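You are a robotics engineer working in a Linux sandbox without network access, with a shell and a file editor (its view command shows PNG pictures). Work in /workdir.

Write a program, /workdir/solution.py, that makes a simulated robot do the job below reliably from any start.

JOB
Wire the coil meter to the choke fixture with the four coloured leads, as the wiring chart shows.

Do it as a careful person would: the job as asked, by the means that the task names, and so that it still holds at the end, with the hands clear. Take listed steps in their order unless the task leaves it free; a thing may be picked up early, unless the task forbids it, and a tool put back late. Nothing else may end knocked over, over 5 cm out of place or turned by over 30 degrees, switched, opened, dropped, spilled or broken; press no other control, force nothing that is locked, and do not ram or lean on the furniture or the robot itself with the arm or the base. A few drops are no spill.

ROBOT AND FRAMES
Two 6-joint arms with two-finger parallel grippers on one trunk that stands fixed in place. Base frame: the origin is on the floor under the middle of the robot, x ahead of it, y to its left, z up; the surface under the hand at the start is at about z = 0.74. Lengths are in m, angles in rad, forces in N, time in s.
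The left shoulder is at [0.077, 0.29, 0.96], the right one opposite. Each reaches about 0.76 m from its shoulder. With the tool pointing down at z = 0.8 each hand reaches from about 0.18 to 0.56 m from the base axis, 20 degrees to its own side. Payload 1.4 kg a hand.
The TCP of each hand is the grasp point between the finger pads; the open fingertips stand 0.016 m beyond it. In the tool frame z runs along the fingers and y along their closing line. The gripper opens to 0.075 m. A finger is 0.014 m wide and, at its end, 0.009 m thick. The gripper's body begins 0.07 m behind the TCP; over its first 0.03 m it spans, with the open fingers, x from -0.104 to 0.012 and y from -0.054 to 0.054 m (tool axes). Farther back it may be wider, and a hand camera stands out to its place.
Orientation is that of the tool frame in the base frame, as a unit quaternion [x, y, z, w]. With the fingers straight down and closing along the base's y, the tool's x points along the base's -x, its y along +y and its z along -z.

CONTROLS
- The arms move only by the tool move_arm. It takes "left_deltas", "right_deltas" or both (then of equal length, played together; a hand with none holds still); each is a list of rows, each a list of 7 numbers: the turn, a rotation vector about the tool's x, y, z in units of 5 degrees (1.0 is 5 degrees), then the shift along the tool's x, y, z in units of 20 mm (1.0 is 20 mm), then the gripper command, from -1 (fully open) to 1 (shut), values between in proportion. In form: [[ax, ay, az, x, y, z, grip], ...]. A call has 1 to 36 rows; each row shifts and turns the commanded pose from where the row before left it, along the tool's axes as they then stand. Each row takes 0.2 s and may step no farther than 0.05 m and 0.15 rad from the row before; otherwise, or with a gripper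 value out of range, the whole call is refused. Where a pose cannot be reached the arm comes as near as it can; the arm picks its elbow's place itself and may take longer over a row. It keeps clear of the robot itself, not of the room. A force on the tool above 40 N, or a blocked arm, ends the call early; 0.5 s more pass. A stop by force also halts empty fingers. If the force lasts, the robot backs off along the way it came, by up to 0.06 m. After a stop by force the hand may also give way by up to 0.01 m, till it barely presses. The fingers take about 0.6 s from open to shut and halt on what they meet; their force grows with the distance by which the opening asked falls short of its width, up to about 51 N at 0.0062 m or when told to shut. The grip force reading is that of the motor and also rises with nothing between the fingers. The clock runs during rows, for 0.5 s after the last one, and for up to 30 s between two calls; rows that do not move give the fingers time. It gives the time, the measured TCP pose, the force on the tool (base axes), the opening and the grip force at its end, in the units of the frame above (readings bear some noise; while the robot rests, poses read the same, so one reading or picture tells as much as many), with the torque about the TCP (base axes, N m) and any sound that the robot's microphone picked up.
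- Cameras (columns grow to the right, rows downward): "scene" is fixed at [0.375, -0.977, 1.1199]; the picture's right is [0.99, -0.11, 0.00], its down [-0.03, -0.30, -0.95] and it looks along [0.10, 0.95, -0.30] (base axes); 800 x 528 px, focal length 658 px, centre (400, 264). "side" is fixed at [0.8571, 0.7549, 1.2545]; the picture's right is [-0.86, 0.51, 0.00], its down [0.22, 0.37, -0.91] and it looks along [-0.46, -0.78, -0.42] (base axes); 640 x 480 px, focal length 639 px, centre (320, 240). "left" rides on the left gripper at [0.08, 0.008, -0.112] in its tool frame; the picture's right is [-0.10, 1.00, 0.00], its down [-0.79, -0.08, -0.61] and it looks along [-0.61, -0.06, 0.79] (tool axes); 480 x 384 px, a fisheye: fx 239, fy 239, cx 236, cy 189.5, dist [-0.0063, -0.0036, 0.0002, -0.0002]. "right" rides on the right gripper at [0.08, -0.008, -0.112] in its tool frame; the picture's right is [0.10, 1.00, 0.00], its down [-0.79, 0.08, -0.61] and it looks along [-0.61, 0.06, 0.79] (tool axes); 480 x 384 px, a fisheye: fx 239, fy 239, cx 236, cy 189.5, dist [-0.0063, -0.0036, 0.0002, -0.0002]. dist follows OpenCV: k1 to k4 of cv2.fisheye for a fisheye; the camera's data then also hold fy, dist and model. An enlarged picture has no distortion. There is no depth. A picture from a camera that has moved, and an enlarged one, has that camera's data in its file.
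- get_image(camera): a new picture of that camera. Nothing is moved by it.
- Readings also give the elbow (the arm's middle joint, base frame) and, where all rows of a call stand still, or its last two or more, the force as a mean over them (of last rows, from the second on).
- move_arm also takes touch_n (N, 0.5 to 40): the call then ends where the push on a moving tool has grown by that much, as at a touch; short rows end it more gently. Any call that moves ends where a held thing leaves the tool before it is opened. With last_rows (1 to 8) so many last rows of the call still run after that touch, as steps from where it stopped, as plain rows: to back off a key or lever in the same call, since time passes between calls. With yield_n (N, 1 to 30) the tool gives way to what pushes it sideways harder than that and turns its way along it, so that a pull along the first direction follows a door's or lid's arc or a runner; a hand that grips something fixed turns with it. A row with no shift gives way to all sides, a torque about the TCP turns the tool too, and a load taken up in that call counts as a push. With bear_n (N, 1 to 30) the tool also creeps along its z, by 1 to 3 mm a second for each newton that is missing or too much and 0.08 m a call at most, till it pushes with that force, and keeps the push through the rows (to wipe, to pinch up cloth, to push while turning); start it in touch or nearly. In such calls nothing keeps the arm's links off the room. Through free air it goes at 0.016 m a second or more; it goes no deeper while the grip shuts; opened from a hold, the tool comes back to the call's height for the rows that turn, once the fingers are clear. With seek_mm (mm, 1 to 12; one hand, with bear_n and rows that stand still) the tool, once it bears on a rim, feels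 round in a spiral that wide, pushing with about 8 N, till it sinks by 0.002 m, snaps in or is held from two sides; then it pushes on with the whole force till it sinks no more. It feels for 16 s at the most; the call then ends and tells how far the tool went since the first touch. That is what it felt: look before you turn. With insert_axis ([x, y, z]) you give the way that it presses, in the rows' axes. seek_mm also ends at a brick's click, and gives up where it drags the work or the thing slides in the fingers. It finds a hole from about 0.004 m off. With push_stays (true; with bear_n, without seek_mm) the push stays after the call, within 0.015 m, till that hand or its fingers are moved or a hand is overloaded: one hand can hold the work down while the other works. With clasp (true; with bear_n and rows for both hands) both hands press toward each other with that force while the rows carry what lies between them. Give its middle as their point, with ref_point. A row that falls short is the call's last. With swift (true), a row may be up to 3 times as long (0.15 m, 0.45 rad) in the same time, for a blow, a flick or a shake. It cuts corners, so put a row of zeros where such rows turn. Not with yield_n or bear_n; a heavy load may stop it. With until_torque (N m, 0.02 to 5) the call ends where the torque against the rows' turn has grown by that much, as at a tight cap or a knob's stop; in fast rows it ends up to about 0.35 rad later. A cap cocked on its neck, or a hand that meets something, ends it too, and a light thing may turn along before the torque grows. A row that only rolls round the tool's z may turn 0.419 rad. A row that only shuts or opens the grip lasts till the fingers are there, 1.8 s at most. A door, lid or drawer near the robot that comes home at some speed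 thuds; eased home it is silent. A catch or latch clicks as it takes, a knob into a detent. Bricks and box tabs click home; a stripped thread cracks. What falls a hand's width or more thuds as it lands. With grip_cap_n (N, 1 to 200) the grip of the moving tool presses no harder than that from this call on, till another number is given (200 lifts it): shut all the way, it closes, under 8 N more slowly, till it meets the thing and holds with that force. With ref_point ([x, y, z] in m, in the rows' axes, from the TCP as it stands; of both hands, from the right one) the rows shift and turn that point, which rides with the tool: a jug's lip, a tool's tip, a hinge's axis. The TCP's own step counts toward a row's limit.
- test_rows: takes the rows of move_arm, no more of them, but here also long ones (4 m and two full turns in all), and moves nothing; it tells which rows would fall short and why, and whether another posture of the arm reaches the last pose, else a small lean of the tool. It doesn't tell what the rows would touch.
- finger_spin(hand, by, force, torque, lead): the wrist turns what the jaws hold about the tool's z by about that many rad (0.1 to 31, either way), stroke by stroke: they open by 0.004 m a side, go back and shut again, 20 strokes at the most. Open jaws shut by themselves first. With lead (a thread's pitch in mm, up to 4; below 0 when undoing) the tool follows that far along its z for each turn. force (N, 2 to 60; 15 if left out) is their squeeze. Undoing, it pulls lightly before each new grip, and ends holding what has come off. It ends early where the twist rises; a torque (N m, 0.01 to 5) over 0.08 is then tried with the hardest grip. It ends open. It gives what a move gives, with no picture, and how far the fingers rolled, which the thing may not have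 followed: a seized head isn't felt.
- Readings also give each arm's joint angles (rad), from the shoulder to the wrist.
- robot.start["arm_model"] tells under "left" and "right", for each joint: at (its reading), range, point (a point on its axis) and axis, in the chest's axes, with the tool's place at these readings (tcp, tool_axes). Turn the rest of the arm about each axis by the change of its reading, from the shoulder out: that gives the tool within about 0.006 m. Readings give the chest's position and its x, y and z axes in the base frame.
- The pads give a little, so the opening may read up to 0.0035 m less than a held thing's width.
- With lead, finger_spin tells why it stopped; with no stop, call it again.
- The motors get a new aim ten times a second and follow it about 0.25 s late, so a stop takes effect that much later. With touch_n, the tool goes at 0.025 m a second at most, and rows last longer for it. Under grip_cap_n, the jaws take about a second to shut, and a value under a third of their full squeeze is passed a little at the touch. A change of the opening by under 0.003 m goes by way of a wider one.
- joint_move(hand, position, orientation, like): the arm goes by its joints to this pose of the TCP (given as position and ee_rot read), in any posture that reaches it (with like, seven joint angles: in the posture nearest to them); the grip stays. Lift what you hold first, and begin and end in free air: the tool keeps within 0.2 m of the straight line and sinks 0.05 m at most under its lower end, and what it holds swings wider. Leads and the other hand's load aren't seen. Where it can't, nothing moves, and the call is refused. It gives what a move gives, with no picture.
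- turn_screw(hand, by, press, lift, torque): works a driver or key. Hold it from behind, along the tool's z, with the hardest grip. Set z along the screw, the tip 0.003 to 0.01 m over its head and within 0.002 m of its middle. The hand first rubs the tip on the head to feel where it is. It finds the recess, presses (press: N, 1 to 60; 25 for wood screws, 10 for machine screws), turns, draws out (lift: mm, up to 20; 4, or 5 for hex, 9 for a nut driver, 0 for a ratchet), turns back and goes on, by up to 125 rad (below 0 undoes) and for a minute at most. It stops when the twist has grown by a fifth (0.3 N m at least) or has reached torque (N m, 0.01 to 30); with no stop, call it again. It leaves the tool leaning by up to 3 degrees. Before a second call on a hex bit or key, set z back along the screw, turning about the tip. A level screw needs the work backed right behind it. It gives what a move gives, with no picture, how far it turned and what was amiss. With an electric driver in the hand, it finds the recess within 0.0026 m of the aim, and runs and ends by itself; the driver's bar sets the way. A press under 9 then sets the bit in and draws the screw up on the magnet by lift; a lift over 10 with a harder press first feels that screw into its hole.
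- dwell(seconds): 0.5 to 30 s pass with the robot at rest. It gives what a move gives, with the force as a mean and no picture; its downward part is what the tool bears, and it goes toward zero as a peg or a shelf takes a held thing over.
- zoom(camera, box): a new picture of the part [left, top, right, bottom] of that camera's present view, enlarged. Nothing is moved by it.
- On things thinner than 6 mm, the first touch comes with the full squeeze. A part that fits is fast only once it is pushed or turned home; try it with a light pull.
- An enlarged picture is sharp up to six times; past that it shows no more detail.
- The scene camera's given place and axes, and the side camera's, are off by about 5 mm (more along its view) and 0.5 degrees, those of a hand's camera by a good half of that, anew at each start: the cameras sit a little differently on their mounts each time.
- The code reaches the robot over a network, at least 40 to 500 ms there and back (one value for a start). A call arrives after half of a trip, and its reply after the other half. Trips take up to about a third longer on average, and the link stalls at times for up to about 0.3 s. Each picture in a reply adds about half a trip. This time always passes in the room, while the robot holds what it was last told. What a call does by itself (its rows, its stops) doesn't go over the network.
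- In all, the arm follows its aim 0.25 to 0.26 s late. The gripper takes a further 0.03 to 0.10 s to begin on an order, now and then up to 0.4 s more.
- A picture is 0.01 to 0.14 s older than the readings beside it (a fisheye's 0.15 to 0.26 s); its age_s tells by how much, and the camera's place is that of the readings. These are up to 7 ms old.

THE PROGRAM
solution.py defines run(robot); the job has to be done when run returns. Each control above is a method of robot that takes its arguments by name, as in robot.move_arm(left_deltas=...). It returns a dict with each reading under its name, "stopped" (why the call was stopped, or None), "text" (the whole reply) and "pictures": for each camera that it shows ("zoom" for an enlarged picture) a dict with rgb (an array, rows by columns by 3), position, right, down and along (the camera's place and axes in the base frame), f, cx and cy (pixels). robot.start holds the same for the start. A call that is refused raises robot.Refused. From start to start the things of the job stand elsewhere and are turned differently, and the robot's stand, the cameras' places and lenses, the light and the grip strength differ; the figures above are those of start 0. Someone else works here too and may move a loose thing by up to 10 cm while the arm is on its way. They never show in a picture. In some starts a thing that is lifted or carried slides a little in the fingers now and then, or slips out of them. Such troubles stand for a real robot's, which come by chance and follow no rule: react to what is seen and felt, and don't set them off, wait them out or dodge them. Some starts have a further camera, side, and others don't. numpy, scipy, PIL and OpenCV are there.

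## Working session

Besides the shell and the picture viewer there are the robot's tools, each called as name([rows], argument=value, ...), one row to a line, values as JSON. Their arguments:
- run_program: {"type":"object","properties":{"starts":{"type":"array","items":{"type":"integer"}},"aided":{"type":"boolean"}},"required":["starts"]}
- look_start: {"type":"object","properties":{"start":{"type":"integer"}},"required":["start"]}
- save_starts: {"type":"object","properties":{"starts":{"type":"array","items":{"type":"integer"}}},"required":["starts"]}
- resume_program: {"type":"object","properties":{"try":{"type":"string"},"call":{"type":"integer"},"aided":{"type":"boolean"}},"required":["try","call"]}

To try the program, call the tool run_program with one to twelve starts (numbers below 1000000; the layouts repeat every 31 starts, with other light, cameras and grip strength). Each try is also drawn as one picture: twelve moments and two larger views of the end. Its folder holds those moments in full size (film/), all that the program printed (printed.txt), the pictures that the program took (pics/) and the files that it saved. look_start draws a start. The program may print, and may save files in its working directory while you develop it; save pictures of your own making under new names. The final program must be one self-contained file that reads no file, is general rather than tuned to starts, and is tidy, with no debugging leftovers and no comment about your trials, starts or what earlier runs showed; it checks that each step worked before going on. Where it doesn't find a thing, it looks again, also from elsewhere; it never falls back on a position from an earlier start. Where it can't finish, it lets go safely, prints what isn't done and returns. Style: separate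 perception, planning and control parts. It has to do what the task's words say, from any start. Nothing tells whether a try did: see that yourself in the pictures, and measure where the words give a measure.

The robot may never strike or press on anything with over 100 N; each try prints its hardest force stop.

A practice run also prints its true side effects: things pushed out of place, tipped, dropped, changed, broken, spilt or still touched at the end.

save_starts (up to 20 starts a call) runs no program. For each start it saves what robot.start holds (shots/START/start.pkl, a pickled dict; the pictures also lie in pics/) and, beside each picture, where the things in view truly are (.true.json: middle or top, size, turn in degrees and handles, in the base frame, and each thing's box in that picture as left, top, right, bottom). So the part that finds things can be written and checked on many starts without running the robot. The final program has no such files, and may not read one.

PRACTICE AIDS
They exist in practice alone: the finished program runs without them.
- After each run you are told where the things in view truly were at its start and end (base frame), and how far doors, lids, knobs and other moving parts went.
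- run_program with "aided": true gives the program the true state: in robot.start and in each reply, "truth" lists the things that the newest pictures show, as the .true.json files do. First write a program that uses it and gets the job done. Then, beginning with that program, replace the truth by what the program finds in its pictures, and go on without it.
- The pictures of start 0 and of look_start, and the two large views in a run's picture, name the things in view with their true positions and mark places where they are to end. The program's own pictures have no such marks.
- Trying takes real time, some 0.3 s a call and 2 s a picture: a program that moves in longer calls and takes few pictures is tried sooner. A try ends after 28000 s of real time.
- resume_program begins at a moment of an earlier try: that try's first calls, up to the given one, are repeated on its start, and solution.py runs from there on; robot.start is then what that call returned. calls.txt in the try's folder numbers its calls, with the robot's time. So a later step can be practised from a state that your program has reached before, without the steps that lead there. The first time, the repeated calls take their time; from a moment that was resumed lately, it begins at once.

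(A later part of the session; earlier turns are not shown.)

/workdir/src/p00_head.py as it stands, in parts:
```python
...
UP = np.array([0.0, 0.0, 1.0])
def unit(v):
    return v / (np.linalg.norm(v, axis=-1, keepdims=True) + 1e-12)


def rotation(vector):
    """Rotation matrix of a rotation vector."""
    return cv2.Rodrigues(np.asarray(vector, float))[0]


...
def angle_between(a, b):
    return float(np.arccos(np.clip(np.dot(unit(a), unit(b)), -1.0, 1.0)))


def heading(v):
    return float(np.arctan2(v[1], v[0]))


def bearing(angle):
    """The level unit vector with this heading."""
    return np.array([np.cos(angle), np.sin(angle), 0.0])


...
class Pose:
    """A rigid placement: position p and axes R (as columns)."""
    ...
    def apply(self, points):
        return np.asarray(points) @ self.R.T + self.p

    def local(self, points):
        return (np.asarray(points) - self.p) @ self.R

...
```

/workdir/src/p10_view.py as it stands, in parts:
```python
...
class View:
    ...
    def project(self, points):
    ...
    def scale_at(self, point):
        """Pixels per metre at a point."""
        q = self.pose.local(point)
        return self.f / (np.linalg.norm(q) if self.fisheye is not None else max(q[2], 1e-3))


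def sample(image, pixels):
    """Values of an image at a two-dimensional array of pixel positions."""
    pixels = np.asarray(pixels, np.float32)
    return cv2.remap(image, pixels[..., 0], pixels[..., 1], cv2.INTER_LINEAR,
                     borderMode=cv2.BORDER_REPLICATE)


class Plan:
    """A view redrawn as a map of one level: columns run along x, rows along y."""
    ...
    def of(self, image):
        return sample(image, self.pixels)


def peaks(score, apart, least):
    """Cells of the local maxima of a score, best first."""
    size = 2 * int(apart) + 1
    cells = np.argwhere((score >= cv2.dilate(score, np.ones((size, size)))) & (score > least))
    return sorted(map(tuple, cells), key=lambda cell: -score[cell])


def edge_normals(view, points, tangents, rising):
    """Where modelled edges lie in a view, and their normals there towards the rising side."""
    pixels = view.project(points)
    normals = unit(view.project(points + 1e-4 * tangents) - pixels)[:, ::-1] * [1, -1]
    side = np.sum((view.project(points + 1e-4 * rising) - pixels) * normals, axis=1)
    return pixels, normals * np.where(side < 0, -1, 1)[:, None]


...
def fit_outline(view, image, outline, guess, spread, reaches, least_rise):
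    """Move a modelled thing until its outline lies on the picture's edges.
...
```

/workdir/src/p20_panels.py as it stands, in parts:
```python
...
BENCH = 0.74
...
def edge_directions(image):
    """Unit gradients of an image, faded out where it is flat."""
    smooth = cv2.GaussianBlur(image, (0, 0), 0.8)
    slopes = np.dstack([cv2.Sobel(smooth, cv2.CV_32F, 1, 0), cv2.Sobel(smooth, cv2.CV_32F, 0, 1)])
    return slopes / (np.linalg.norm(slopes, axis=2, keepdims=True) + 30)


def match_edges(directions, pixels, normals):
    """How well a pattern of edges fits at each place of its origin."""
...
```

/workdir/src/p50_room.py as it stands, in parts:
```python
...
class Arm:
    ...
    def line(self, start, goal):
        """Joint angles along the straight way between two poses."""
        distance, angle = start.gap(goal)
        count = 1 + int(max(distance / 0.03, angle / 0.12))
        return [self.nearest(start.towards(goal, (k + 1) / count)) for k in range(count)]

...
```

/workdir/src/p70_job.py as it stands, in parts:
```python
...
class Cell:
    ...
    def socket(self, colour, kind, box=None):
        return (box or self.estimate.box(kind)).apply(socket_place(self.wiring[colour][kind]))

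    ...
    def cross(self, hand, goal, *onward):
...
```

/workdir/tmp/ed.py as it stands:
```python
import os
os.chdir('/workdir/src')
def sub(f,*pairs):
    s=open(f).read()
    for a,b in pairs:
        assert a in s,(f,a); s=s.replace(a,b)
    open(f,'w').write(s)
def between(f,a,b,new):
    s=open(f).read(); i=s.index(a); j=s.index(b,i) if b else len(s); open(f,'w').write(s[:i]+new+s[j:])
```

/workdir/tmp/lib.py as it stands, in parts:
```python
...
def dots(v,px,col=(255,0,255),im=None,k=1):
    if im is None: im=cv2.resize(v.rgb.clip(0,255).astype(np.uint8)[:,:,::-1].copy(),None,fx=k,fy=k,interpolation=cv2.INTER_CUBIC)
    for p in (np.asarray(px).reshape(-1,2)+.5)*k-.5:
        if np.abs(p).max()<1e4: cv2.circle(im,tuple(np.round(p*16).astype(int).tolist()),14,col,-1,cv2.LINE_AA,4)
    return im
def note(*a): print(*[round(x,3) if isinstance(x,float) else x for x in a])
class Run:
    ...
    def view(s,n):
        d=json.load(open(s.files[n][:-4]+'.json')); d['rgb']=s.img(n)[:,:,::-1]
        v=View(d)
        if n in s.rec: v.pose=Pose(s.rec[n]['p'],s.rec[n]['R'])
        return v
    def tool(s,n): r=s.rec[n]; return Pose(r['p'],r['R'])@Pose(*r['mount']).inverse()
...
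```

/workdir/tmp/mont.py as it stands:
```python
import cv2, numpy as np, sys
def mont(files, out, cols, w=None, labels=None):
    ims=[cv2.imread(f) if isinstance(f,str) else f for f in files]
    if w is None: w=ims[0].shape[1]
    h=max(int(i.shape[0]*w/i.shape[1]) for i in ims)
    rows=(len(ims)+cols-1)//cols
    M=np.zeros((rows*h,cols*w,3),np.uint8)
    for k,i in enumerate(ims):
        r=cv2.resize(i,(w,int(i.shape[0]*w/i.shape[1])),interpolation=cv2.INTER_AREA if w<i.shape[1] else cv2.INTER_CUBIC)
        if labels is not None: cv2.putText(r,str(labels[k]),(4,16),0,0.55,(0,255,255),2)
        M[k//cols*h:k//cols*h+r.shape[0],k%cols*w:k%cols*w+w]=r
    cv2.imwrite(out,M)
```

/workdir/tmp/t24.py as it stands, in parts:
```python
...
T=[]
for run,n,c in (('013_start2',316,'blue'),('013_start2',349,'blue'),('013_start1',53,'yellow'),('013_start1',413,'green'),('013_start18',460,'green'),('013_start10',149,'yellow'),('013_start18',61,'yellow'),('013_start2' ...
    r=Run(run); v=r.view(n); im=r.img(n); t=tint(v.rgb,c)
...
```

View /workdir/tmp/a.png

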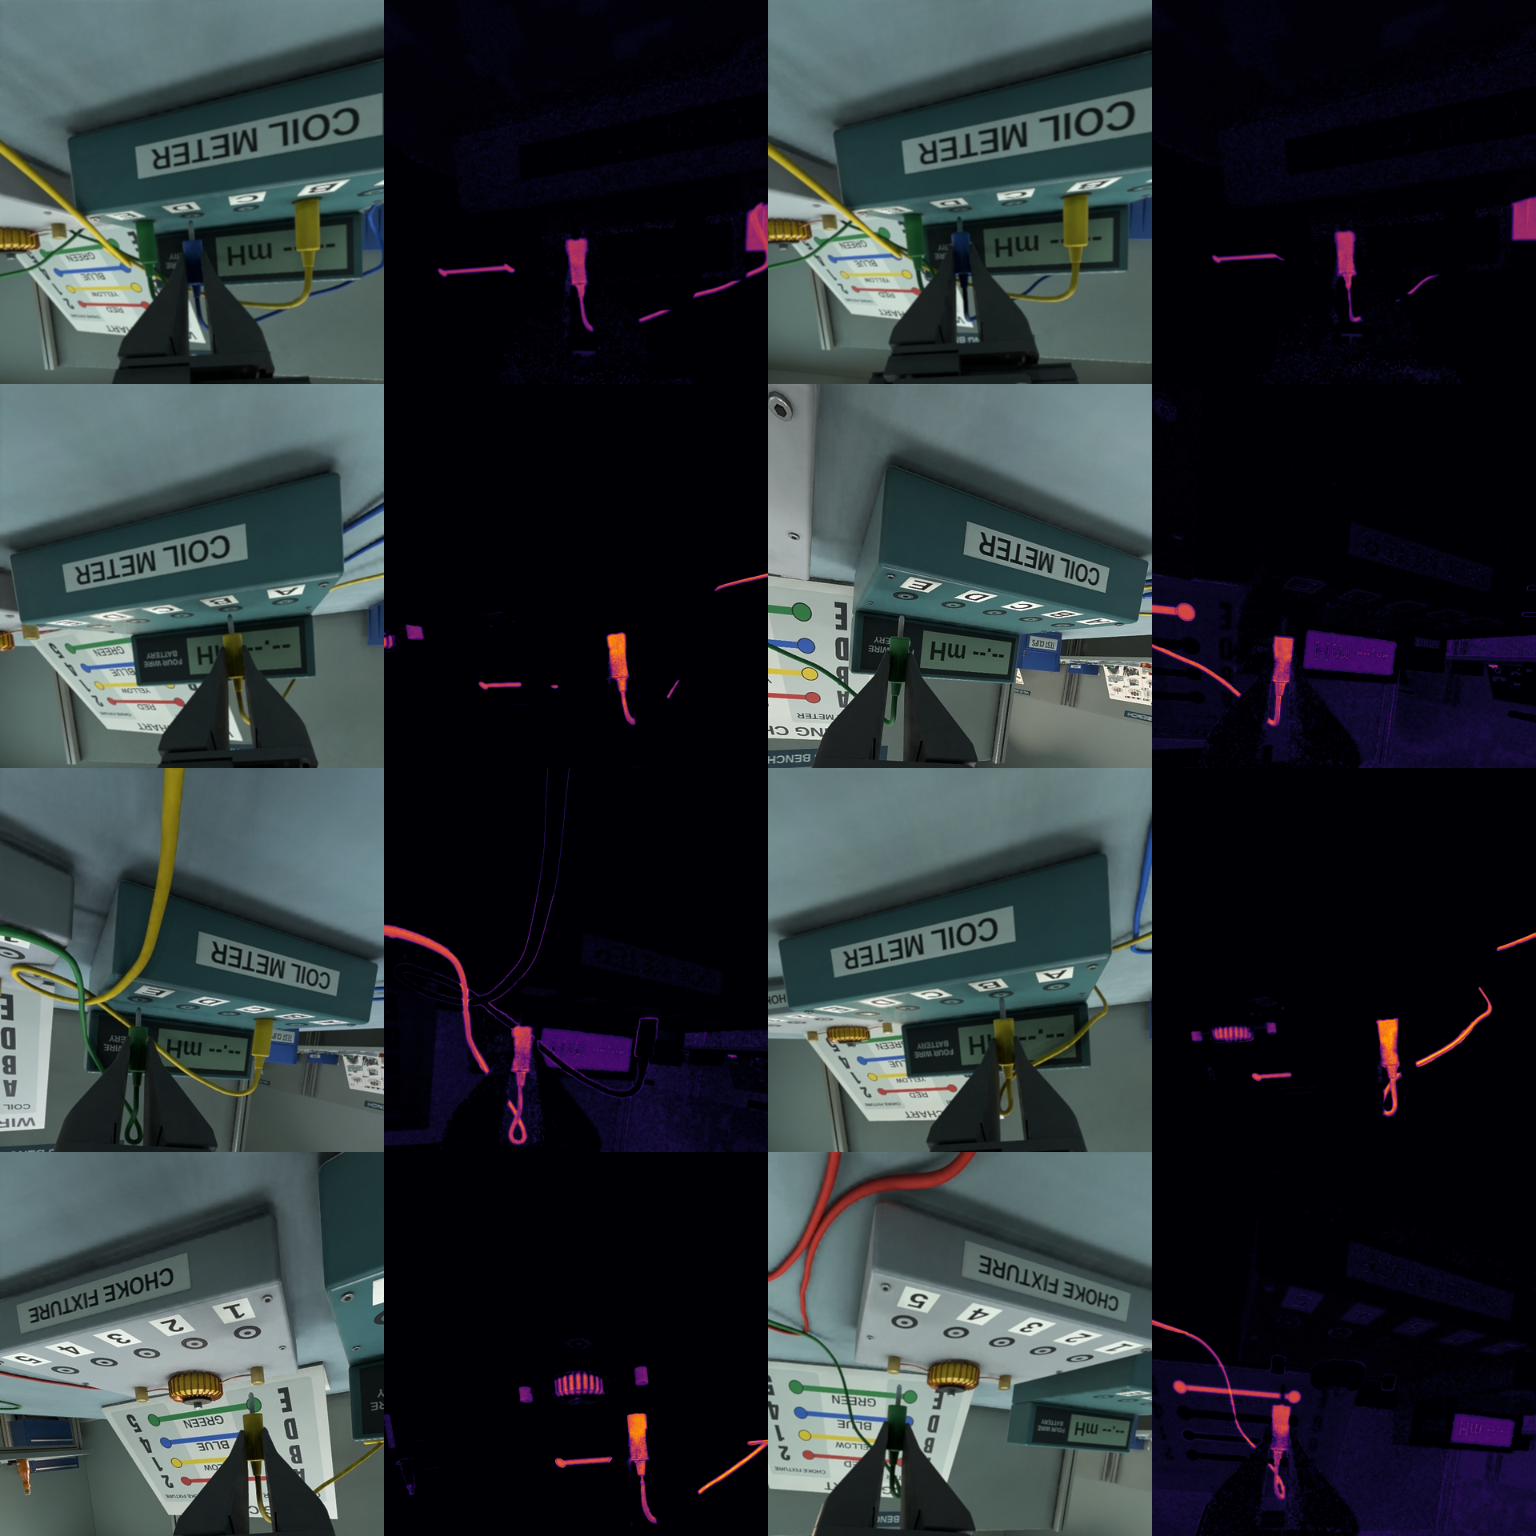

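```bash
cd /workdir; cp -r src tmp/src_v1; cat > src/p30_plugs.py <<'E'


# ======================================================================
# Perception: the fingers
# ======================================================================

# A finger's outline as its camera sees it: tool x, distance out from the pad, tool z.
FINGER_CORNERS = 1e-3 * np.array([[7.6, 15.95, -36.2], [5.9, 7.47, -11.35], [6.2, 2.58, 14.8],
                                  [6.2, 0, 14.8], [-6.7, 0, 14.8], [-28, 0, -15.2]])
FINGERTIP, FINGER_HALF = 0.0148, 0.0065
Fingers = namedtuple("Fingers", "pose width")


def finger_profile(z):
    """How thick a finger is, and how far back along the tool's x it reaches, at the tool's z."""
    return (np.interp(z, [-0.036, -0.011, FINGERTIP], [0.016, 0.0076, 0.0026]),
            np.interp(z, [-0.054, -0.015, FINGERTIP], [-0.095, -0.028, -FINGER_HALF]))


def behind_fingers(fingers, eye, points, margin=0.0008):
    lines = points[:, None] + np.linspace(0, 0.045, 31)[:, None] * unit(eye - points)[:, None]
    x, y, z = np.moveaxis(fingers.pose.local(lines), -1, 0)
    out, (thick, rear) = np.abs(y) - fingers.width / 2, finger_profile(z)
    return np.any((out > -margin) & (out < thick + margin) & (x > rear - margin)
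                  & (x < FINGER_HALF + margin) & (z < FINGERTIP + margin), axis=1)


def finger_edges(opening):
    edges = []
    for side in (-1, 1):
        corners = (FINGER_CORNERS + [0, opening / 2, 0]) * [1, side, 1]
        for k, count, out in ((0, 16, (0, side, 0)), (1, 16, (0, side, 0)), (2, 3, (0, 0, 1)),
                              (4, 16, (0, -side, 0))):
            run = corners[k + 1] - corners[k]
            edges += [(corners[k] + share * run, unit(run), out)
                      for share in np.linspace(0, 1, count + 4)[2:-2]]
    return np.array(edges).transpose(1, 0, 2)


def locate_camera(view, opening):
    """Where a hand camera truly sits, from its view of the fingers (all in the tool frame)."""
    points, tangents, rising = finger_edges(opening)
    image = 50 * np.log(view.rgb.max(axis=2) + 15)
    _, normals = edge_normals(view, points, tangents, rising)
    ahead, sideways = unit(-view.pose.p), np.array([0.0, 1.0, 0.0])
    grid = np.stack(np.meshgrid(np.arange(-18, 19, 2), *[np.arange(-12, 13)] * 2), axis=-1)
    shifts = 1e-3 * grid.reshape(-1, 3) @ [ahead, np.cross(ahead, sideways), sideways]
    pixels = view.project(points + shifts[:, None])
    smooth = cv2.GaussianBlur(image, (0, 0), 1.5)
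    contrast = sample(smooth, pixels + 2.5 * normals) - sample(smooth, pixels - 2.5 * normals)
    guess = Pose(shifts[np.clip(contrast, -20, 20).mean(axis=1).argmax()])
    fit = fit_outline(view, image,
                      lambda pose: (pose.apply(points), tangents, rising, np.ones(len(points))),
                      guess, [0.01] * 3 + [1e-5] * 3, [4, 3, 2, 1.5], 4)
    return view.pose.p - fit.pose.p if fit.met.mean() > 0.55 else None


# ======================================================================
# Perception: the plugs
# ======================================================================

# A plug's frame: origin amid its body, z along the pin, y level or along the closing line.
PLUG_RADIUS, PLUG_HALF, SLEEVE_LENGTH, PIN_LENGTH = 0.0065, 0.015, 0.01, 0.014
COLOURS = ("red", "yellow", "blue", "green")

# What is known of a plug: its pose, the covariance of three shifts and three turns along its
# own axes, and the share of its outline that was last seen.
Track = namedtuple("Track", "pose doubt seen")


def expected(pose, shifts, turns):
    """A track from a pose and the doubt in it: three shifts, and the turns about x and y."""
    return Track(pose, np.diag(np.r_[shifts, turns, 1e-3] ** 2), 0.0)


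def tint(rgb, colour):
    """How strongly pixels have a lead's colour: about 50 on the lead, under 10 elsewhere."""
    r, g, b = np.moveaxis(rgb, -1, 0)
    excess = {"red": r - np.maximum(g, b) - 1.5 * np.maximum(g - b, 0),
              "yellow": np.minimum(r, g) - b - np.abs(r - g),
              "blue": b - np.maximum(r, g),
              "green": 1.3 * (g - np.maximum(r, b))}[colour]
    return (100 * np.maximum(excess, 0) / (np.maximum(np.maximum(r, g), b) + 15)).astype(np.float32)


def coloured(rgb, colour):
    """From 0 to 1: whether pixels belong to a lead of this colour."""
    return np.clip((tint(rgb, colour) - 12) / 16, 0, 1)


def lying_plug(place, pin_heading, pitch=0.0):
    """The pose of a plug on its side, with x upwards and the pin raised by pitch."""
    pin = bearing(pin_heading)
    return Pose(place, np.column_stack([UP, np.cross(pin, UP), pin]) @ rotation([0, pitch, 0]))


def upright_plug(socket, azimuth, gap):
    """The pose of a plug whose body is by gap over a socket, with x against the azimuth."""
    back = -bearing(azimuth)
    return Pose(socket + (gap + PLUG_HALF) * UP, np.column_stack([back, np.cross(-UP, back), -UP]))


def tip_of(plug):
    return plug.apply([0, 0, PLUG_HALF + PIN_LENGTH])


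def plug_edges():
    """A plug's outline as seen from its x side: points, tangents and the way into the plug."""
    edges = []
    for across in np.array([[0, -1.0, 0], [0, 1.0, 0]]):
        edges += [(PLUG_RADIUS * across + z * UP, UP, -across)
                  for z in np.linspace(-0.9, 0.9, 20) * PLUG_HALF]
        edges += [(across * (0.004 - 0.0012 * share) - (PLUG_HALF + share * SLEEVE_LENGTH) * UP,
                   UP, -across) for share in np.linspace(0.25, 0.85, 6)]
        for end, shares in ((1, np.linspace(0.42, 0.8, 7)), (-1, np.linspace(0.68, 0.8, 4))):
            for share in shares:
                out = share * across + [np.sqrt(1 - share ** 2), 0, 0]
                edges.append((0.92 * PLUG_RADIUS * out + end * PLUG_HALF * UP, np.cross(UP, out),
                              -end * UP))
    return np.array(edges).transpose(1, 0, 2)


PLUG_EDGES = plug_edges()


def plug_outline(eye, pose, fingers):
    """A plug's outline from an eye; parts hidden by its body or the fingers weigh nothing."""
    x, y, z = pose.local(eye)
    edges = PLUG_EDGES.copy()
    along = edges[0, :, 2]
    edges[:, along * z > 0, 0] *= -1
    beyond = (-along - PLUG_HALF) * np.hypot(x, y)
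    shown = (beyond <= 0) | (beyond > 0.95 * PLUG_RADIUS * abs(z))
    points, tangents, rising = edges @ (pose.R @ rotation(np.arctan2(y, x) * UP)).T
    if fingers is not None:
        shown &= ~behind_fingers(fingers, eye, points + pose.p)
    return points + pose.p, tangents, rising, shown.astype(float)


def likely_turns(view, track):
    """Turns about a plug's x and y that its doubt allows and that look different, with their cost."""
    pose, spread = track.pose, np.sqrt(np.diag(track.doubt)[3:5])
    ranges = [0.1 * np.arange(-n, n + 1) for n in np.minimum(30 * spread, [31, 13]).astype(int)]
    turns = np.array(list(itertools.product(*ranges)))
    costs = np.sum((turns / spread) ** 2, axis=1)
    turns, costs = turns[np.argsort(costs)], np.sort(costs)
    axes = pose.R @ Rotation.from_euler("XY", turns).as_matrix()
    looks = (view.project(pose.p + 0.02 * axes[..., 2]) - view.project(pose.p)) / view.scale_at(pose.p)
    _, firsts = np.unique(np.round(looks / 0.0018), axis=0, return_index=True)
    return [(axes[k], costs[k]) for k in firsts if costs[k] < 10]


def search_plug(view, image, track, fingers):
    """The pose within a track's doubt at which a plug's outline fits the image best."""
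    pose, scale = track.pose, view.scale_at(track.pose.p)
    middle, cell = view.project(pose.p), max(scale / 1100, 1)
    slopes = (view.project(pose.apply(1e-4 * np.eye(3))) - middle).T / 1e-4
    spread = slopes @ track.doubt[:3, :3] @ slopes.T + cell ** 2 * np.eye(2)
    half = int((3 * np.sqrt(spread.diagonal().max()) + 0.03 * scale) / cell)
    offsets = cell * np.stack(np.meshgrid(*[np.arange(-half, half + 1)] * 2), axis=-1)
    directions = edge_directions(sample(cv2.GaussianBlur(image, (0, 0), 0.4 * cell), middle + offsets))
    far = np.sum(offsets @ np.linalg.inv(spread) * offsets, axis=-1)
    best, result = 0.2, None
    for axes, cost in likely_turns(view, track):
        points, tangents, rising, shown = plug_outline(view.pose.p, Pose(pose.p, axes), fingers)
        pixels, normals = edge_normals(view, points, tangents, rising)
        if shown.sum() >= 16:
            score = (match_edges(directions, (pixels - middle)[shown > 0] / cell, normals[shown > 0])
                     - 0.008 * (far + cost) - (far > 12))
            if score.max() > best:
                best, offset = score.max(), offsets.reshape(-1, 2)[score.argmax()]
                shift = track.doubt[:3, :3] @ slopes.T @ np.linalg.solve(spread, offset)
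                result = Pose(pose.apply(shift), axes)
    return result


def sight_plug(view, colour, track, fingers=None, least=0.55):
    """A track improved by what a view shows; None if less than least of the outline is there."""
    image = np.minimum(tint(view.rgb, colour), 60)
    guess = search_plug(view, image, track, fingers)
    if guess is None:
        return None
    wide = max(2.5, 0.0018 * view.scale_at(guess.p))
    loose = np.clip(np.sqrt(np.diag(track.doubt)), [0.001] * 3 + [0.03, 0.03, 0], [0.01] * 3 + [0.2] * 3)
    fit = fit_outline(view, image, lambda pose: plug_outline(view.pose.p, pose, fingers), guess, loose,
                      [wide, 0.7 * wide, max(0.4 * wide, 2.2), 2.2], 2.0)
    seen = fit.met.sum() / max(plug_outline(view.pose.p, fit.pose, fingers)[3].sum(), 20)

    ray = fit.pose.local(view.pose.p)
    across = unit(np.cross(ray, UP))
    noise = 4 * fit.doubt + np.diag([0.0003] * 3 + [0.012] * 3) ** 2
    noise[:3, :3] += 0.05 ** 2 * np.outer(ray, ray)
    noise[3:, 3:] += 0.25 ** 2 * np.outer(across, across)
    change = np.eye(6)
    change[:3, :3] = fit.pose.R.T @ track.pose.R
    doubt = change @ track.doubt @ change.T
    x, y, z = track.pose.R.T @ fit.pose.R[:, 2]
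    miss = np.r_[(fit.pose.p - track.pose.p) @ fit.pose.R, np.arctan2(-y, z), np.arcsin(x), 0]
    kept = noise @ np.linalg.inv(doubt + noise)
    back = -kept @ miss
    note("sight", colour, seen, int(fit.met.sum()), miss * [1e3, 1e3, 1e3, 57.3, 57.3, 0], back * [1e3, 1e3, 1e3, 57.3, 57.3, 0])  # DEV
    if seen < least:
        return None
    return Track(fit.pose @ Pose(back[:3], rotation(back[3:])), kept @ doubt, seen)


def thick_spots(view, colour):
    """Rays to where a view from above shows a lead's colour as thick as a plug, thickest first."""
    plan = Plan(view, BENCH + PLUG_RADIUS, 0.0016)
    mask = plan.of(coloured(view.rgb, colour)) * plan.valid
    narrow, wide = (cv2.GaussianBlur(mask, (0, 0), blur / plan.cell) for blur in (0.005, 0.016))
    cells = peaks(np.where(wide < 0.6, narrow + 0.3 * wide, 0), 0.01 / plan.cell, 0.55)
    return [unit(plan.points[cell] - view.pose.p) for cell in cells[:8]]


def standing_gap(view, colour, socket, fingers=None):
    """How far the body of the plug in a socket is above the panel; None if there is none."""
    plug = upright_plug(socket, heading(socket - view.pose.p), 0.003)
    track = sight_plug(view, colour, expected(plug, [0.0004, 0.0008, 0.004], [0.02, 0.02]), fingers, 0.45)
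    return None if track is None else track.pose.p[2] - PLUG_HALF - socket[2]
E
cd tmp; cat > t25.py <<'E'
from lib import *
import re,lib
lib.note=lambda *a:None
rows=[];fails=[]
for run in ('013_start1','013_start2','013_start10','013_start18','015_start24','015_start9','015_start29','015_start4'):
    r=Run(run)
    for n in sorted(r.rec):
        if n not in r.files: continue
        v=r.view(n)
        if v.fisheye is not None or v.pose.p[2]<0.86: continue
        rec=r.rec[n]
        if rec['width']<0.016: continue
        for t in rec['truth']:
            if not t['name'].endswith('plug') or t['centre'][2]>0.76: continue
            c=np.array(t['centre']); px=v.project(c)
            if np.linalg.norm(px-240)>110 or v.scale_at(c)<2500: continue
            col=t['name'].split()[0]
            t0=time.time()
            tr=sight_plug(v,col,expected(lying_plug([*c[:2],BENCH+PLUG_RADIUS],0),[0.015,0.008,0.008],[2,0.5]),Fingers(r.tool(n),rec['width']),0)
            dt=time.time()-t0
            if tr is None or tr.seen<0.6: fails.append((run,n,col,tr and round(tr.seen,2))); continue
            ax=tr.pose.R[:,2]
            rows.append([*(tr.pose.p-c)*1e3,(np.degrees(heading(ax))-(t['yaw']-90)+90)%180-90,np.degrees(np.arcsin(ax[2])),90-t.get('tilt',90),tr.seen,np.linalg.norm(v.pose.p-c),np.degrees(angle_between(v.pose.p-c,UP)),dt,COLOURS.index(col)])
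    print(run,len(rows),flush=True)
R=np.array(rows); np.save('t25.npy',R)
for c in range(4):
    m=R[:,-1]==c; print(COLOURS[c],m.sum()); print(np.percentile(R[m],[0,5,50,95,100],axis=0).round(2))
print(fails)
E
time python t25.py
```

```text
013_start1 158
013_start2 269
Still running in the background as job /tmp/bash_jobs.1000/65f862ceb719 (pid 4131).
```

```bash
kill -- -$(cat /tmp/bash_jobs.1000/65f862ceb719/pid); cd /workdir/tmp; cat > t26.py <<'E'
from lib import *
import cProfile,pstats
r=Run('015_start9'); n=30; v=r.view(n); rec=r.rec[n]
c=np.array([0.295,-0.392,0.7465])
def f():
    return sight_plug(v,'red',expected(lying_plug(c,0),[0.015,0.008,0.008],[2,0.5]),Fingers(r.tool(n),rec['width']),0)
cProfile.run('tr=f()','/tmp/p'); pstats.Stats('/tmp/p').sort_stats('cumtime').print_stats(12)
print(tr.pose.p,tr.pose.R,tr.seen)
E
python t26.py | cut -c1-150; nproc; uptime
```

```text
sight red 0.919 57 [-5.495 -0.251 19.979 27.059  2.137  0.   ] [ 5.311  0.578 -7.633  0.051 -0.505 -0.   ]
Mon Dec 21 11:10:32 2026    /tmp/p

         64652 function calls (64632 primitive calls) in 2.014 seconds

   Ordered by: cumulative time
   List reduced from 287 to 12 due to restriction <12>

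   ncalls  tottime  percall  cumtime  percall filename:lineno(function)
        1    0.000    0.000    2.014    2.014 {built-in method builtins.exec}
        1    0.000    0.000    2.013    2.013 <string>:1(<module>)
        1    0.000    0.000    2.013    2.013 /workdir/tmp/t26.py:5(f)
        1    0.000    0.000    2.013    2.013 <string>:711(sight_plug)
        1    0.074    0.074    1.988    1.988 <string>:687(search_plug)
      439    0.019    0.000    1.564    0.004 <string>:420(match_edges)
      439    0.016    0.000    1.516    0.003 {built-in method builtins.sum}
     1317    0.011    0.000    1.499    0.001 <string>:426(<genexpr>)
      878    1.489    0.002    1.489    0.002 {filter2D}
      444    0.048    0.000    0.251    0.001 <string>:660(plug_outline)
      444    0.067    0.000    0.183    0.000 <string>:554(behind_fingers)
      443    0.020    0.000    0.074    0.000 <string>:247(edge_normals)


[ 0.306 -0.387  0.747] [[-0.026  0.456  0.89 ]
 [-0.011 -0.89   0.455]
 [ 1.     0.002  0.028]] 0.9193548387096774
2
 11:10:32 up  4:08,  0 users,  load average: 1.30, 1.01, 0.61
```

```bash
cd /workdir/src; cat > ../tmp/e.py <<'E'
import sys; sys.path.insert(0,'/workdir/tmp')
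from ed import *
between('p30_plugs.py','def search_plug(','def sight_plug(','''def search_plug(view, image, track, fingers):
    """The pose within a track's doubt at which a plug's outline fits the image best.

    Colour behind the tail, and none before the pin, tell the two ends apart.
    """
    pose, scale = track.pose, view.scale_at(track.pose.p)
    middle, cell = view.project(pose.p), max(scale / 1100, 1)
    slopes = (view.project(pose.apply(1e-4 * np.eye(3))) - middle).T / 1e-4
    spread = slopes @ track.doubt[:3, :3] @ slopes.T + cell ** 2 * np.eye(2)
    reach, size = int(3 * np.sqrt(spread.diagonal().max()) / cell), int(0.05 * scale / cell)
    grid = cell * np.stack(np.meshgrid(*[np.arange(-reach - size, reach + size + 1)] * 2), axis=-1)
    patch = sample(cv2.GaussianBlur(image, (0, 0), 0.4 * cell), middle + grid)
    layers = np.array([*np.moveaxis(edge_directions(patch), -1, 0), np.clip(patch / 40, 0, 1)])
    windows = np.lib.stride_tricks.sliding_window_view(layers, (2 * reach + 1,) * 2, axis=(1, 2))
    offsets = grid[size:-size, size:-size]
    far = np.sum(offsets @ np.linalg.inv(spread) * offsets, axis=-1)
    marks = np.outer([-1, 1], np.linspace(0.024, 0.033, 4)).reshape(-1, 1)

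    def at(pixels):
        return np.clip(np.round((pixels - middle) / cell).astype(int) + size, 0, 2 * size).T[::-1]

    best, result = 0.2, None
    for axes, cost in likely_turns(view, track):
        points, tangents, rising, shown = plug_outline(view.pose.p, Pose(pose.p, axes), fingers)
        if shown.sum() < 16:
            continue
        pixels, normals = edge_normals(view, points, tangents, rising)
        ends = windows[(2, *at(view.project(pose.p + marks * axes[:, 2])))]
        score = (np.tensordot(np.float32(normals.T * shown / shown.sum()), windows[(slice(2), *at(pixels))])
                 + 0.15 * (ends[:4] - ends[4:]).mean(axis=0) - 0.008 * (far + cost) - (far > 10))
        if score.max() > best:
            best, offset = score.max(), offsets.reshape(-1, 2)[score.argmax()]
            shift = track.doubt[:3, :3] @ slopes.T @ np.linalg.solve(spread, offset)
            result = Pose(pose.apply(shift), axes)
    return result


''')
E
python ../tmp/e.py; cd ../tmp; sed -i 's/\[0.015,0.008,0.008\]/[0.008,0.005,0.005]/' t25.py t26.py; sed -i 's/0.295,-0.392/0.305,-0.387/' t26.py;  python t26.py | cut -c1-150
```

```text
sight red 0.919 57 [  -5.096    0.356   -8.903 -152.992   -2.188    0.   ] [ 3.94  -0.432  5.651  0.084  0.734 -0.   ]
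Mon Dec 21 11:10:55 2026    /tmp/p

         86844 function calls (86824 primitive calls) in 1.687 seconds

   Ordered by: cumulative time
   List reduced from 297 to 12 due to restriction <12>

   ncalls  tottime  percall  cumtime  percall filename:lineno(function)
        1    0.000    0.000    1.687    1.687 {built-in method builtins.exec}
        1    0.000    0.000    1.687    1.687 <string>:1(<module>)
        1    0.000    0.000    1.687    1.687 /workdir/tmp/t26.py:5(f)
        1    0.000    0.000    1.686    1.686 <string>:724(sight_plug)
        1    0.634    0.634    1.662    1.662 <string>:687(search_plug)
     1779    0.509    0.000    0.509    0.000 {method 'reshape' of 'numpy.ndarray' objects}
      436    0.056    0.000    0.275    0.001 <string>:660(plug_outline)
      436    0.068    0.000    0.186    0.000 <string>:554(behind_fingers)
      435    0.019    0.000    0.069    0.000 <string>:247(edge_normals)
      862    0.014    0.000    0.049    0.000 <string>:705(at)
     2640    0.043    0.000    0.044    0.000 <string>:74(local)


[ 0.308 -0.386  0.745] [[-0.024 -0.456 -0.89 ]
 [-0.009  0.89  -0.455]
 [ 1.    -0.002 -0.025]] 0.9193548387096774
```

```bash
cd /workdir/src; cat > ../tmp/e.py <<'E'
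import sys; sys.path.insert(0,'/workdir/tmp')
from ed import *
sub('p30_plugs.py',('''    def at(pixels):
        return np.clip(np.round((pixels - middle) / cell).astype(int) + size, 0, 2 * size).T[::-1]
''','''    def gather(layer, pixels, weights):
        cells = np.clip(np.round((pixels - middle) / cell).astype(int) + size, 0, 2 * size)
        return np.tensordot(np.float32(weights), windows[layer, cells[:, 1], cells[:, 0]], 1)
'''),('''        ends = windows[(2, *at(view.project(pose.p + marks * axes[:, 2])))]
        score = (np.tensordot(np.float32(normals.T * shown / shown.sum()), windows[(slice(2), *at(pixels))])
                 + 0.15 * (ends[:4] - ends[4:]).mean(axis=0) - 0.008 * (far + cost) - (far > 10))
''','''        score = (sum(gather(k, pixels, normals[:, k] * shown / shown.sum()) for k in (0, 1))
                 + gather(2, view.project(pose.p + np.outer(marks, axes[:, 2])), -0.04 * np.sign(marks))
                 - penalty - 0.008 * cost)
'''),('''    marks = np.outer([-1, 1], np.linspace(0.024, 0.033, 4)).reshape(-1, 1)
''','''    penalty = np.float32(0.008 * far + (far > 10))
    marks = np.outer([-1, 1], np.linspace(0.024, 0.033, 4)).ravel()
'''),("max(scale / 1100, 1)","max(scale / 900, 1)"))
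E
python ../tmp/e.py; cd ../tmp;  python t26.py | cut -c1-150 | grep -v '^$' | head -12; sed -i "s/for n in sorted(r.rec):/for n in sorted(r.rec)[::2]:/" t25.py; time python t25.py
```

```text
sight red 0.919 57 [  -5.085    0.354   -8.892 -152.991   -2.179    0.   ] [ 3.933 -0.432  5.643  0.084  0.732 -0.   ]
Mon Dec 21 11:11:09 2026    /tmp/p
         116112 function calls (116092 primitive calls) in 0.759 seconds
   Ordered by: cumulative time
   List reduced from 296 to 12 due to restriction <12>
   ncalls  tottime  percall  cumtime  percall filename:lineno(function)
        1    0.000    0.000    0.759    0.759 {built-in method builtins.exec}
        1    0.000    0.000    0.759    0.759 <string>:1(<module>)
        1    0.000    0.000    0.759    0.759 /workdir/tmp/t26.py:5(f)
        1    0.001    0.001    0.758    0.758 <string>:726(sight_plug)
        1    0.023    0.023    0.726    0.726 <string>:687(search_plug)
      436    0.052    0.000    0.305    0.001 <string>:660(plug_outline)
013_start1 66
013_start2 120
013_start10 162
013_start18 228
015_start24 229
015_start9 230
015_start29 231
015_start4 232
red 4
[[-2.58 -6.95 -6.59 -1.39 -0.91  0.    1.    0.17 43.88  1.35  0.  ]
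 [-2.52 -6.85 -6.44 -1.27 -0.9   0.    1.    0.17 44.32  1.37  0.  ]
 [-2.08 -2.53 -4.56 -0.18 -0.71  0.    1.    0.18 47.38  1.59  0.  ]
 [ 4.09  1.74  2.97  0.75 -0.21  0.    1.03  0.18 48.37  1.76  0.  ]
 [ 5.16  1.84  4.12  0.84 -0.15  0.    1.03  0.19 48.45  1.77  0.  ]]
yellow 103
[[ -3.38  -8.56  -5.27 -26.67 -32.09 -14.     0.74   0.14   1.7    0.34   1.  ]
 [ -2.56  -2.99  -0.82  -3.94 -21.17   0.     0.77   0.14   2.09   0.37   1.  ]
 [  3.16  -1.31   0.16   0.11  -6.13   3.     0.85   0.16   5.39   0.59   1.  ]
 [ 16.59   6.63   8.97   2.23   8.35  11.     1.     0.22  33.83   1.15   1.  ]
 [ 17.92   9.81  10.43  85.56  10.85  20.     1.     0.26  42.22   1.57   1.  ]]
blue 49
[[ -2.99  -7.86  -3.89 -12.36 -21.3  -15.     0.68   0.14   5.06   0.4    2.  ]
 [ -1.84  -6.62  -2.51  -2.32 -16.55 -11.     0.71   0.15   5.32   0.41   2.  ]
 [ -0.14   8.01  -0.98   0.65  -0.71   0.     0.91   0.16  26.32   0.49   2.  ]
 [  8.41  10.88   5.03   4.51   8.84   3.8    1.     0.22  33.75   1.17   2.  ]
 [  9.76  11.     6.75  56.27  10.25  13.     1.     0.23  42.05   1.51   2.  ]]
green 76
[[-16.71 -12.75  -7.96 -36.43 -28.27  -8.     0.66   0.14   1.01   0.31   3.  ]
 [ -3.98 -10.99  -3.15  -4.09 -12.35  -0.25   0.75   0.15   1.91   0.37   3.  ]
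 [  1.1   -8.34  -1.29  -0.77  -7.64   0.     0.9    0.16   4.67   0.66   3.  ]
 [ 12.32  -0.4    6.46   7.18   5.31  20.     1.     0.22  31.38   0.99   3.  ]
 [ 13.1    5.55   7.07  32.06  10.71  20.     1.03   0.27  44.27   1.48   3.  ]]
[('013_start10', 30, 'yellow', np.float64(0.49)), ('013_start10', 202, 'yellow', np.float64(0.44))]
real	2m42.893s
user	2m32.620s
sys	0m1.042s
```

```bash
cd /workdir/tmp; cat > t25.py <<'E'
from lib import *
import re,lib
lib.note=lambda *a:None
rows=[];T=[]
for run in ('013_start1','013_start2','013_start10','013_start18','015_start24','015_start9','015_start29','015_start4'):
    r=Run(run); last={}
    for n in sorted(r.rec):
        if n not in r.files: continue
        rec=r.rec[n]
        if rec['width']<0.016 or rec['p'][2]<0.86: continue
        v=r.view(n)
        if v.fisheye is not None: continue
        for t in rec['truth']:
            if not t['name'].endswith('plug') or t['centre'][2]>0.76: continue
            c=np.array(t['centre']); px=v.project(c)
            if np.linalg.norm(px-240)>130 or v.scale_at(c)<2500: continue
            key=(t['name'],tuple(np.round(c,2)),round(np.linalg.norm(v.pose.p-c),1))
            if key in last: continue
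            last[key]=1
            col=t['name'].split()[0]
            F=Fingers(r.tool(n),rec['width'])
            tr=sight_plug(v,col,expected(lying_plug([*c[:2],BENCH+PLUG_RADIUS],0),[0.03,0.006,0.006] if angle_between(v.pose.p-c,UP)<0.2 else [0.008,0.006,0.006],[2,0.5]),F,0)
            if tr is None: print('none',run,n); continue
            ax=tr.pose.R[:,2]
            ray=unit(tr.pose.p-v.pose.p)
            raw=sight_plug(v,col,Track(tr.pose,np.diag([1e-3**2]*3+[.1**2,.5**2,1e-6])+np.pad(0.05**2*np.outer(ray@tr.pose.R,ray@tr.pose.R),(0,3)),0),F,0)
            row=[(raw.pose.p[2]-c[2])*1e3,(np.degrees(heading(ax))-(t['yaw']-90)+90)%180-90,np.degrees(np.arcsin(ax[2])),90-t.get('tilt',90),tr.seen,np.linalg.norm(v.pose.p-c),np.degrees(angle_between(v.pose.p-c,UP)),COLOURS.index(col)]
            rows.append(row)
            if abs(row[1])>6 or tr.seen<0.72 or abs(abs(row[2])-abs(row[3]))>14:
                P,_,_,w=plug_outline(v.pose.p,tr.pose,F); im=dots(v,v.project(P[w>0])); q=np.clip(v.project(tr.pose.p).astype(int)-150,0,180)
                im=im[q[1]:q[1]+300,q[0]:q[0]+300].copy(); cv2.putText(im,f"{run[-2:]}#{n} {row[1]:.0f} {row[2]:.0f}/{row[3]:.0f} {tr.seen:.2f}",(3,18),0,.6,(255,255,255),2); T.append(im)
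R=np.array(rows); np.save('t25.npy',R)
for c in range(4):
    m=(R[:,-1]==c)&(R[:,3]==0); print(COLOURS[c],m.sum()); print(np.percentile(R[m],[0,10,50,90,100],axis=0).round(2))
print(len(T),len(R)); mont(T[:20],'a.png',5)
E
time python t25.py
```

```text
red 7
[[-5.3  -0.99 -0.86  0.    1.    0.17 26.31  0.  ]
 [-4.55 -0.99 -0.81  0.    1.    0.17 27.59  0.  ]
 [-2.21  0.23 -0.18  0.    1.    0.22 32.32  0.  ]
 [-1.26  2.26  3.88  0.    1.01  0.23 47.47  0.  ]
 [-0.86  3.45  5.85  0.    1.03  0.24 48.45  0.  ]]
yellow 22
[[-34.23 -25.5  -24.51   0.     0.07   0.14   1.92   1.  ]
 [ -3.4   -1.04 -19.66   0.     0.76   0.14   3.8    1.  ]
 [ -0.35  -0.32   2.49   0.     0.99   0.21  25.45   1.  ]
 [  3.85   2.52   7.12   0.     1.     0.23  32.15   1.  ]
 [  4.92  11.34   7.87   0.     1.     0.26  39.86   1.  ]]
blue 10
[[ -4.33  -1.82 -12.95   0.     0.74   0.14   5.06   2.  ]
 [ -3.92  -1.68  -1.41   0.     0.8    0.14  10.77   2.  ]
 [ -1.92   0.13   1.68   0.     1.     0.21  27.49   2.  ]
 [  0.23   1.14   2.91   0.     1.     0.23  34.41   2.  ]
 [  0.85   1.57   6.45   0.     1.     0.24  37.44   2.  ]]
green 33
[[-12.91  -8.28 -27.58   0.     0.39   0.14   1.06   3.  ]
 [ -4.87  -1.87  -9.53   0.     0.75   0.15   3.86   3.  ]
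 [ -3.46  -0.72  -0.86   0.     0.99   0.21  25.15   3.  ]
 [ -1.32   1.46   3.17   0.     1.     0.23  32.57   3.  ]
 [  1.82  30.93   8.16   0.     1.03   0.27  45.57   3.  ]]
28 113
real	1m40.042s
user	1m30.544s
sys	0m1.015s
```

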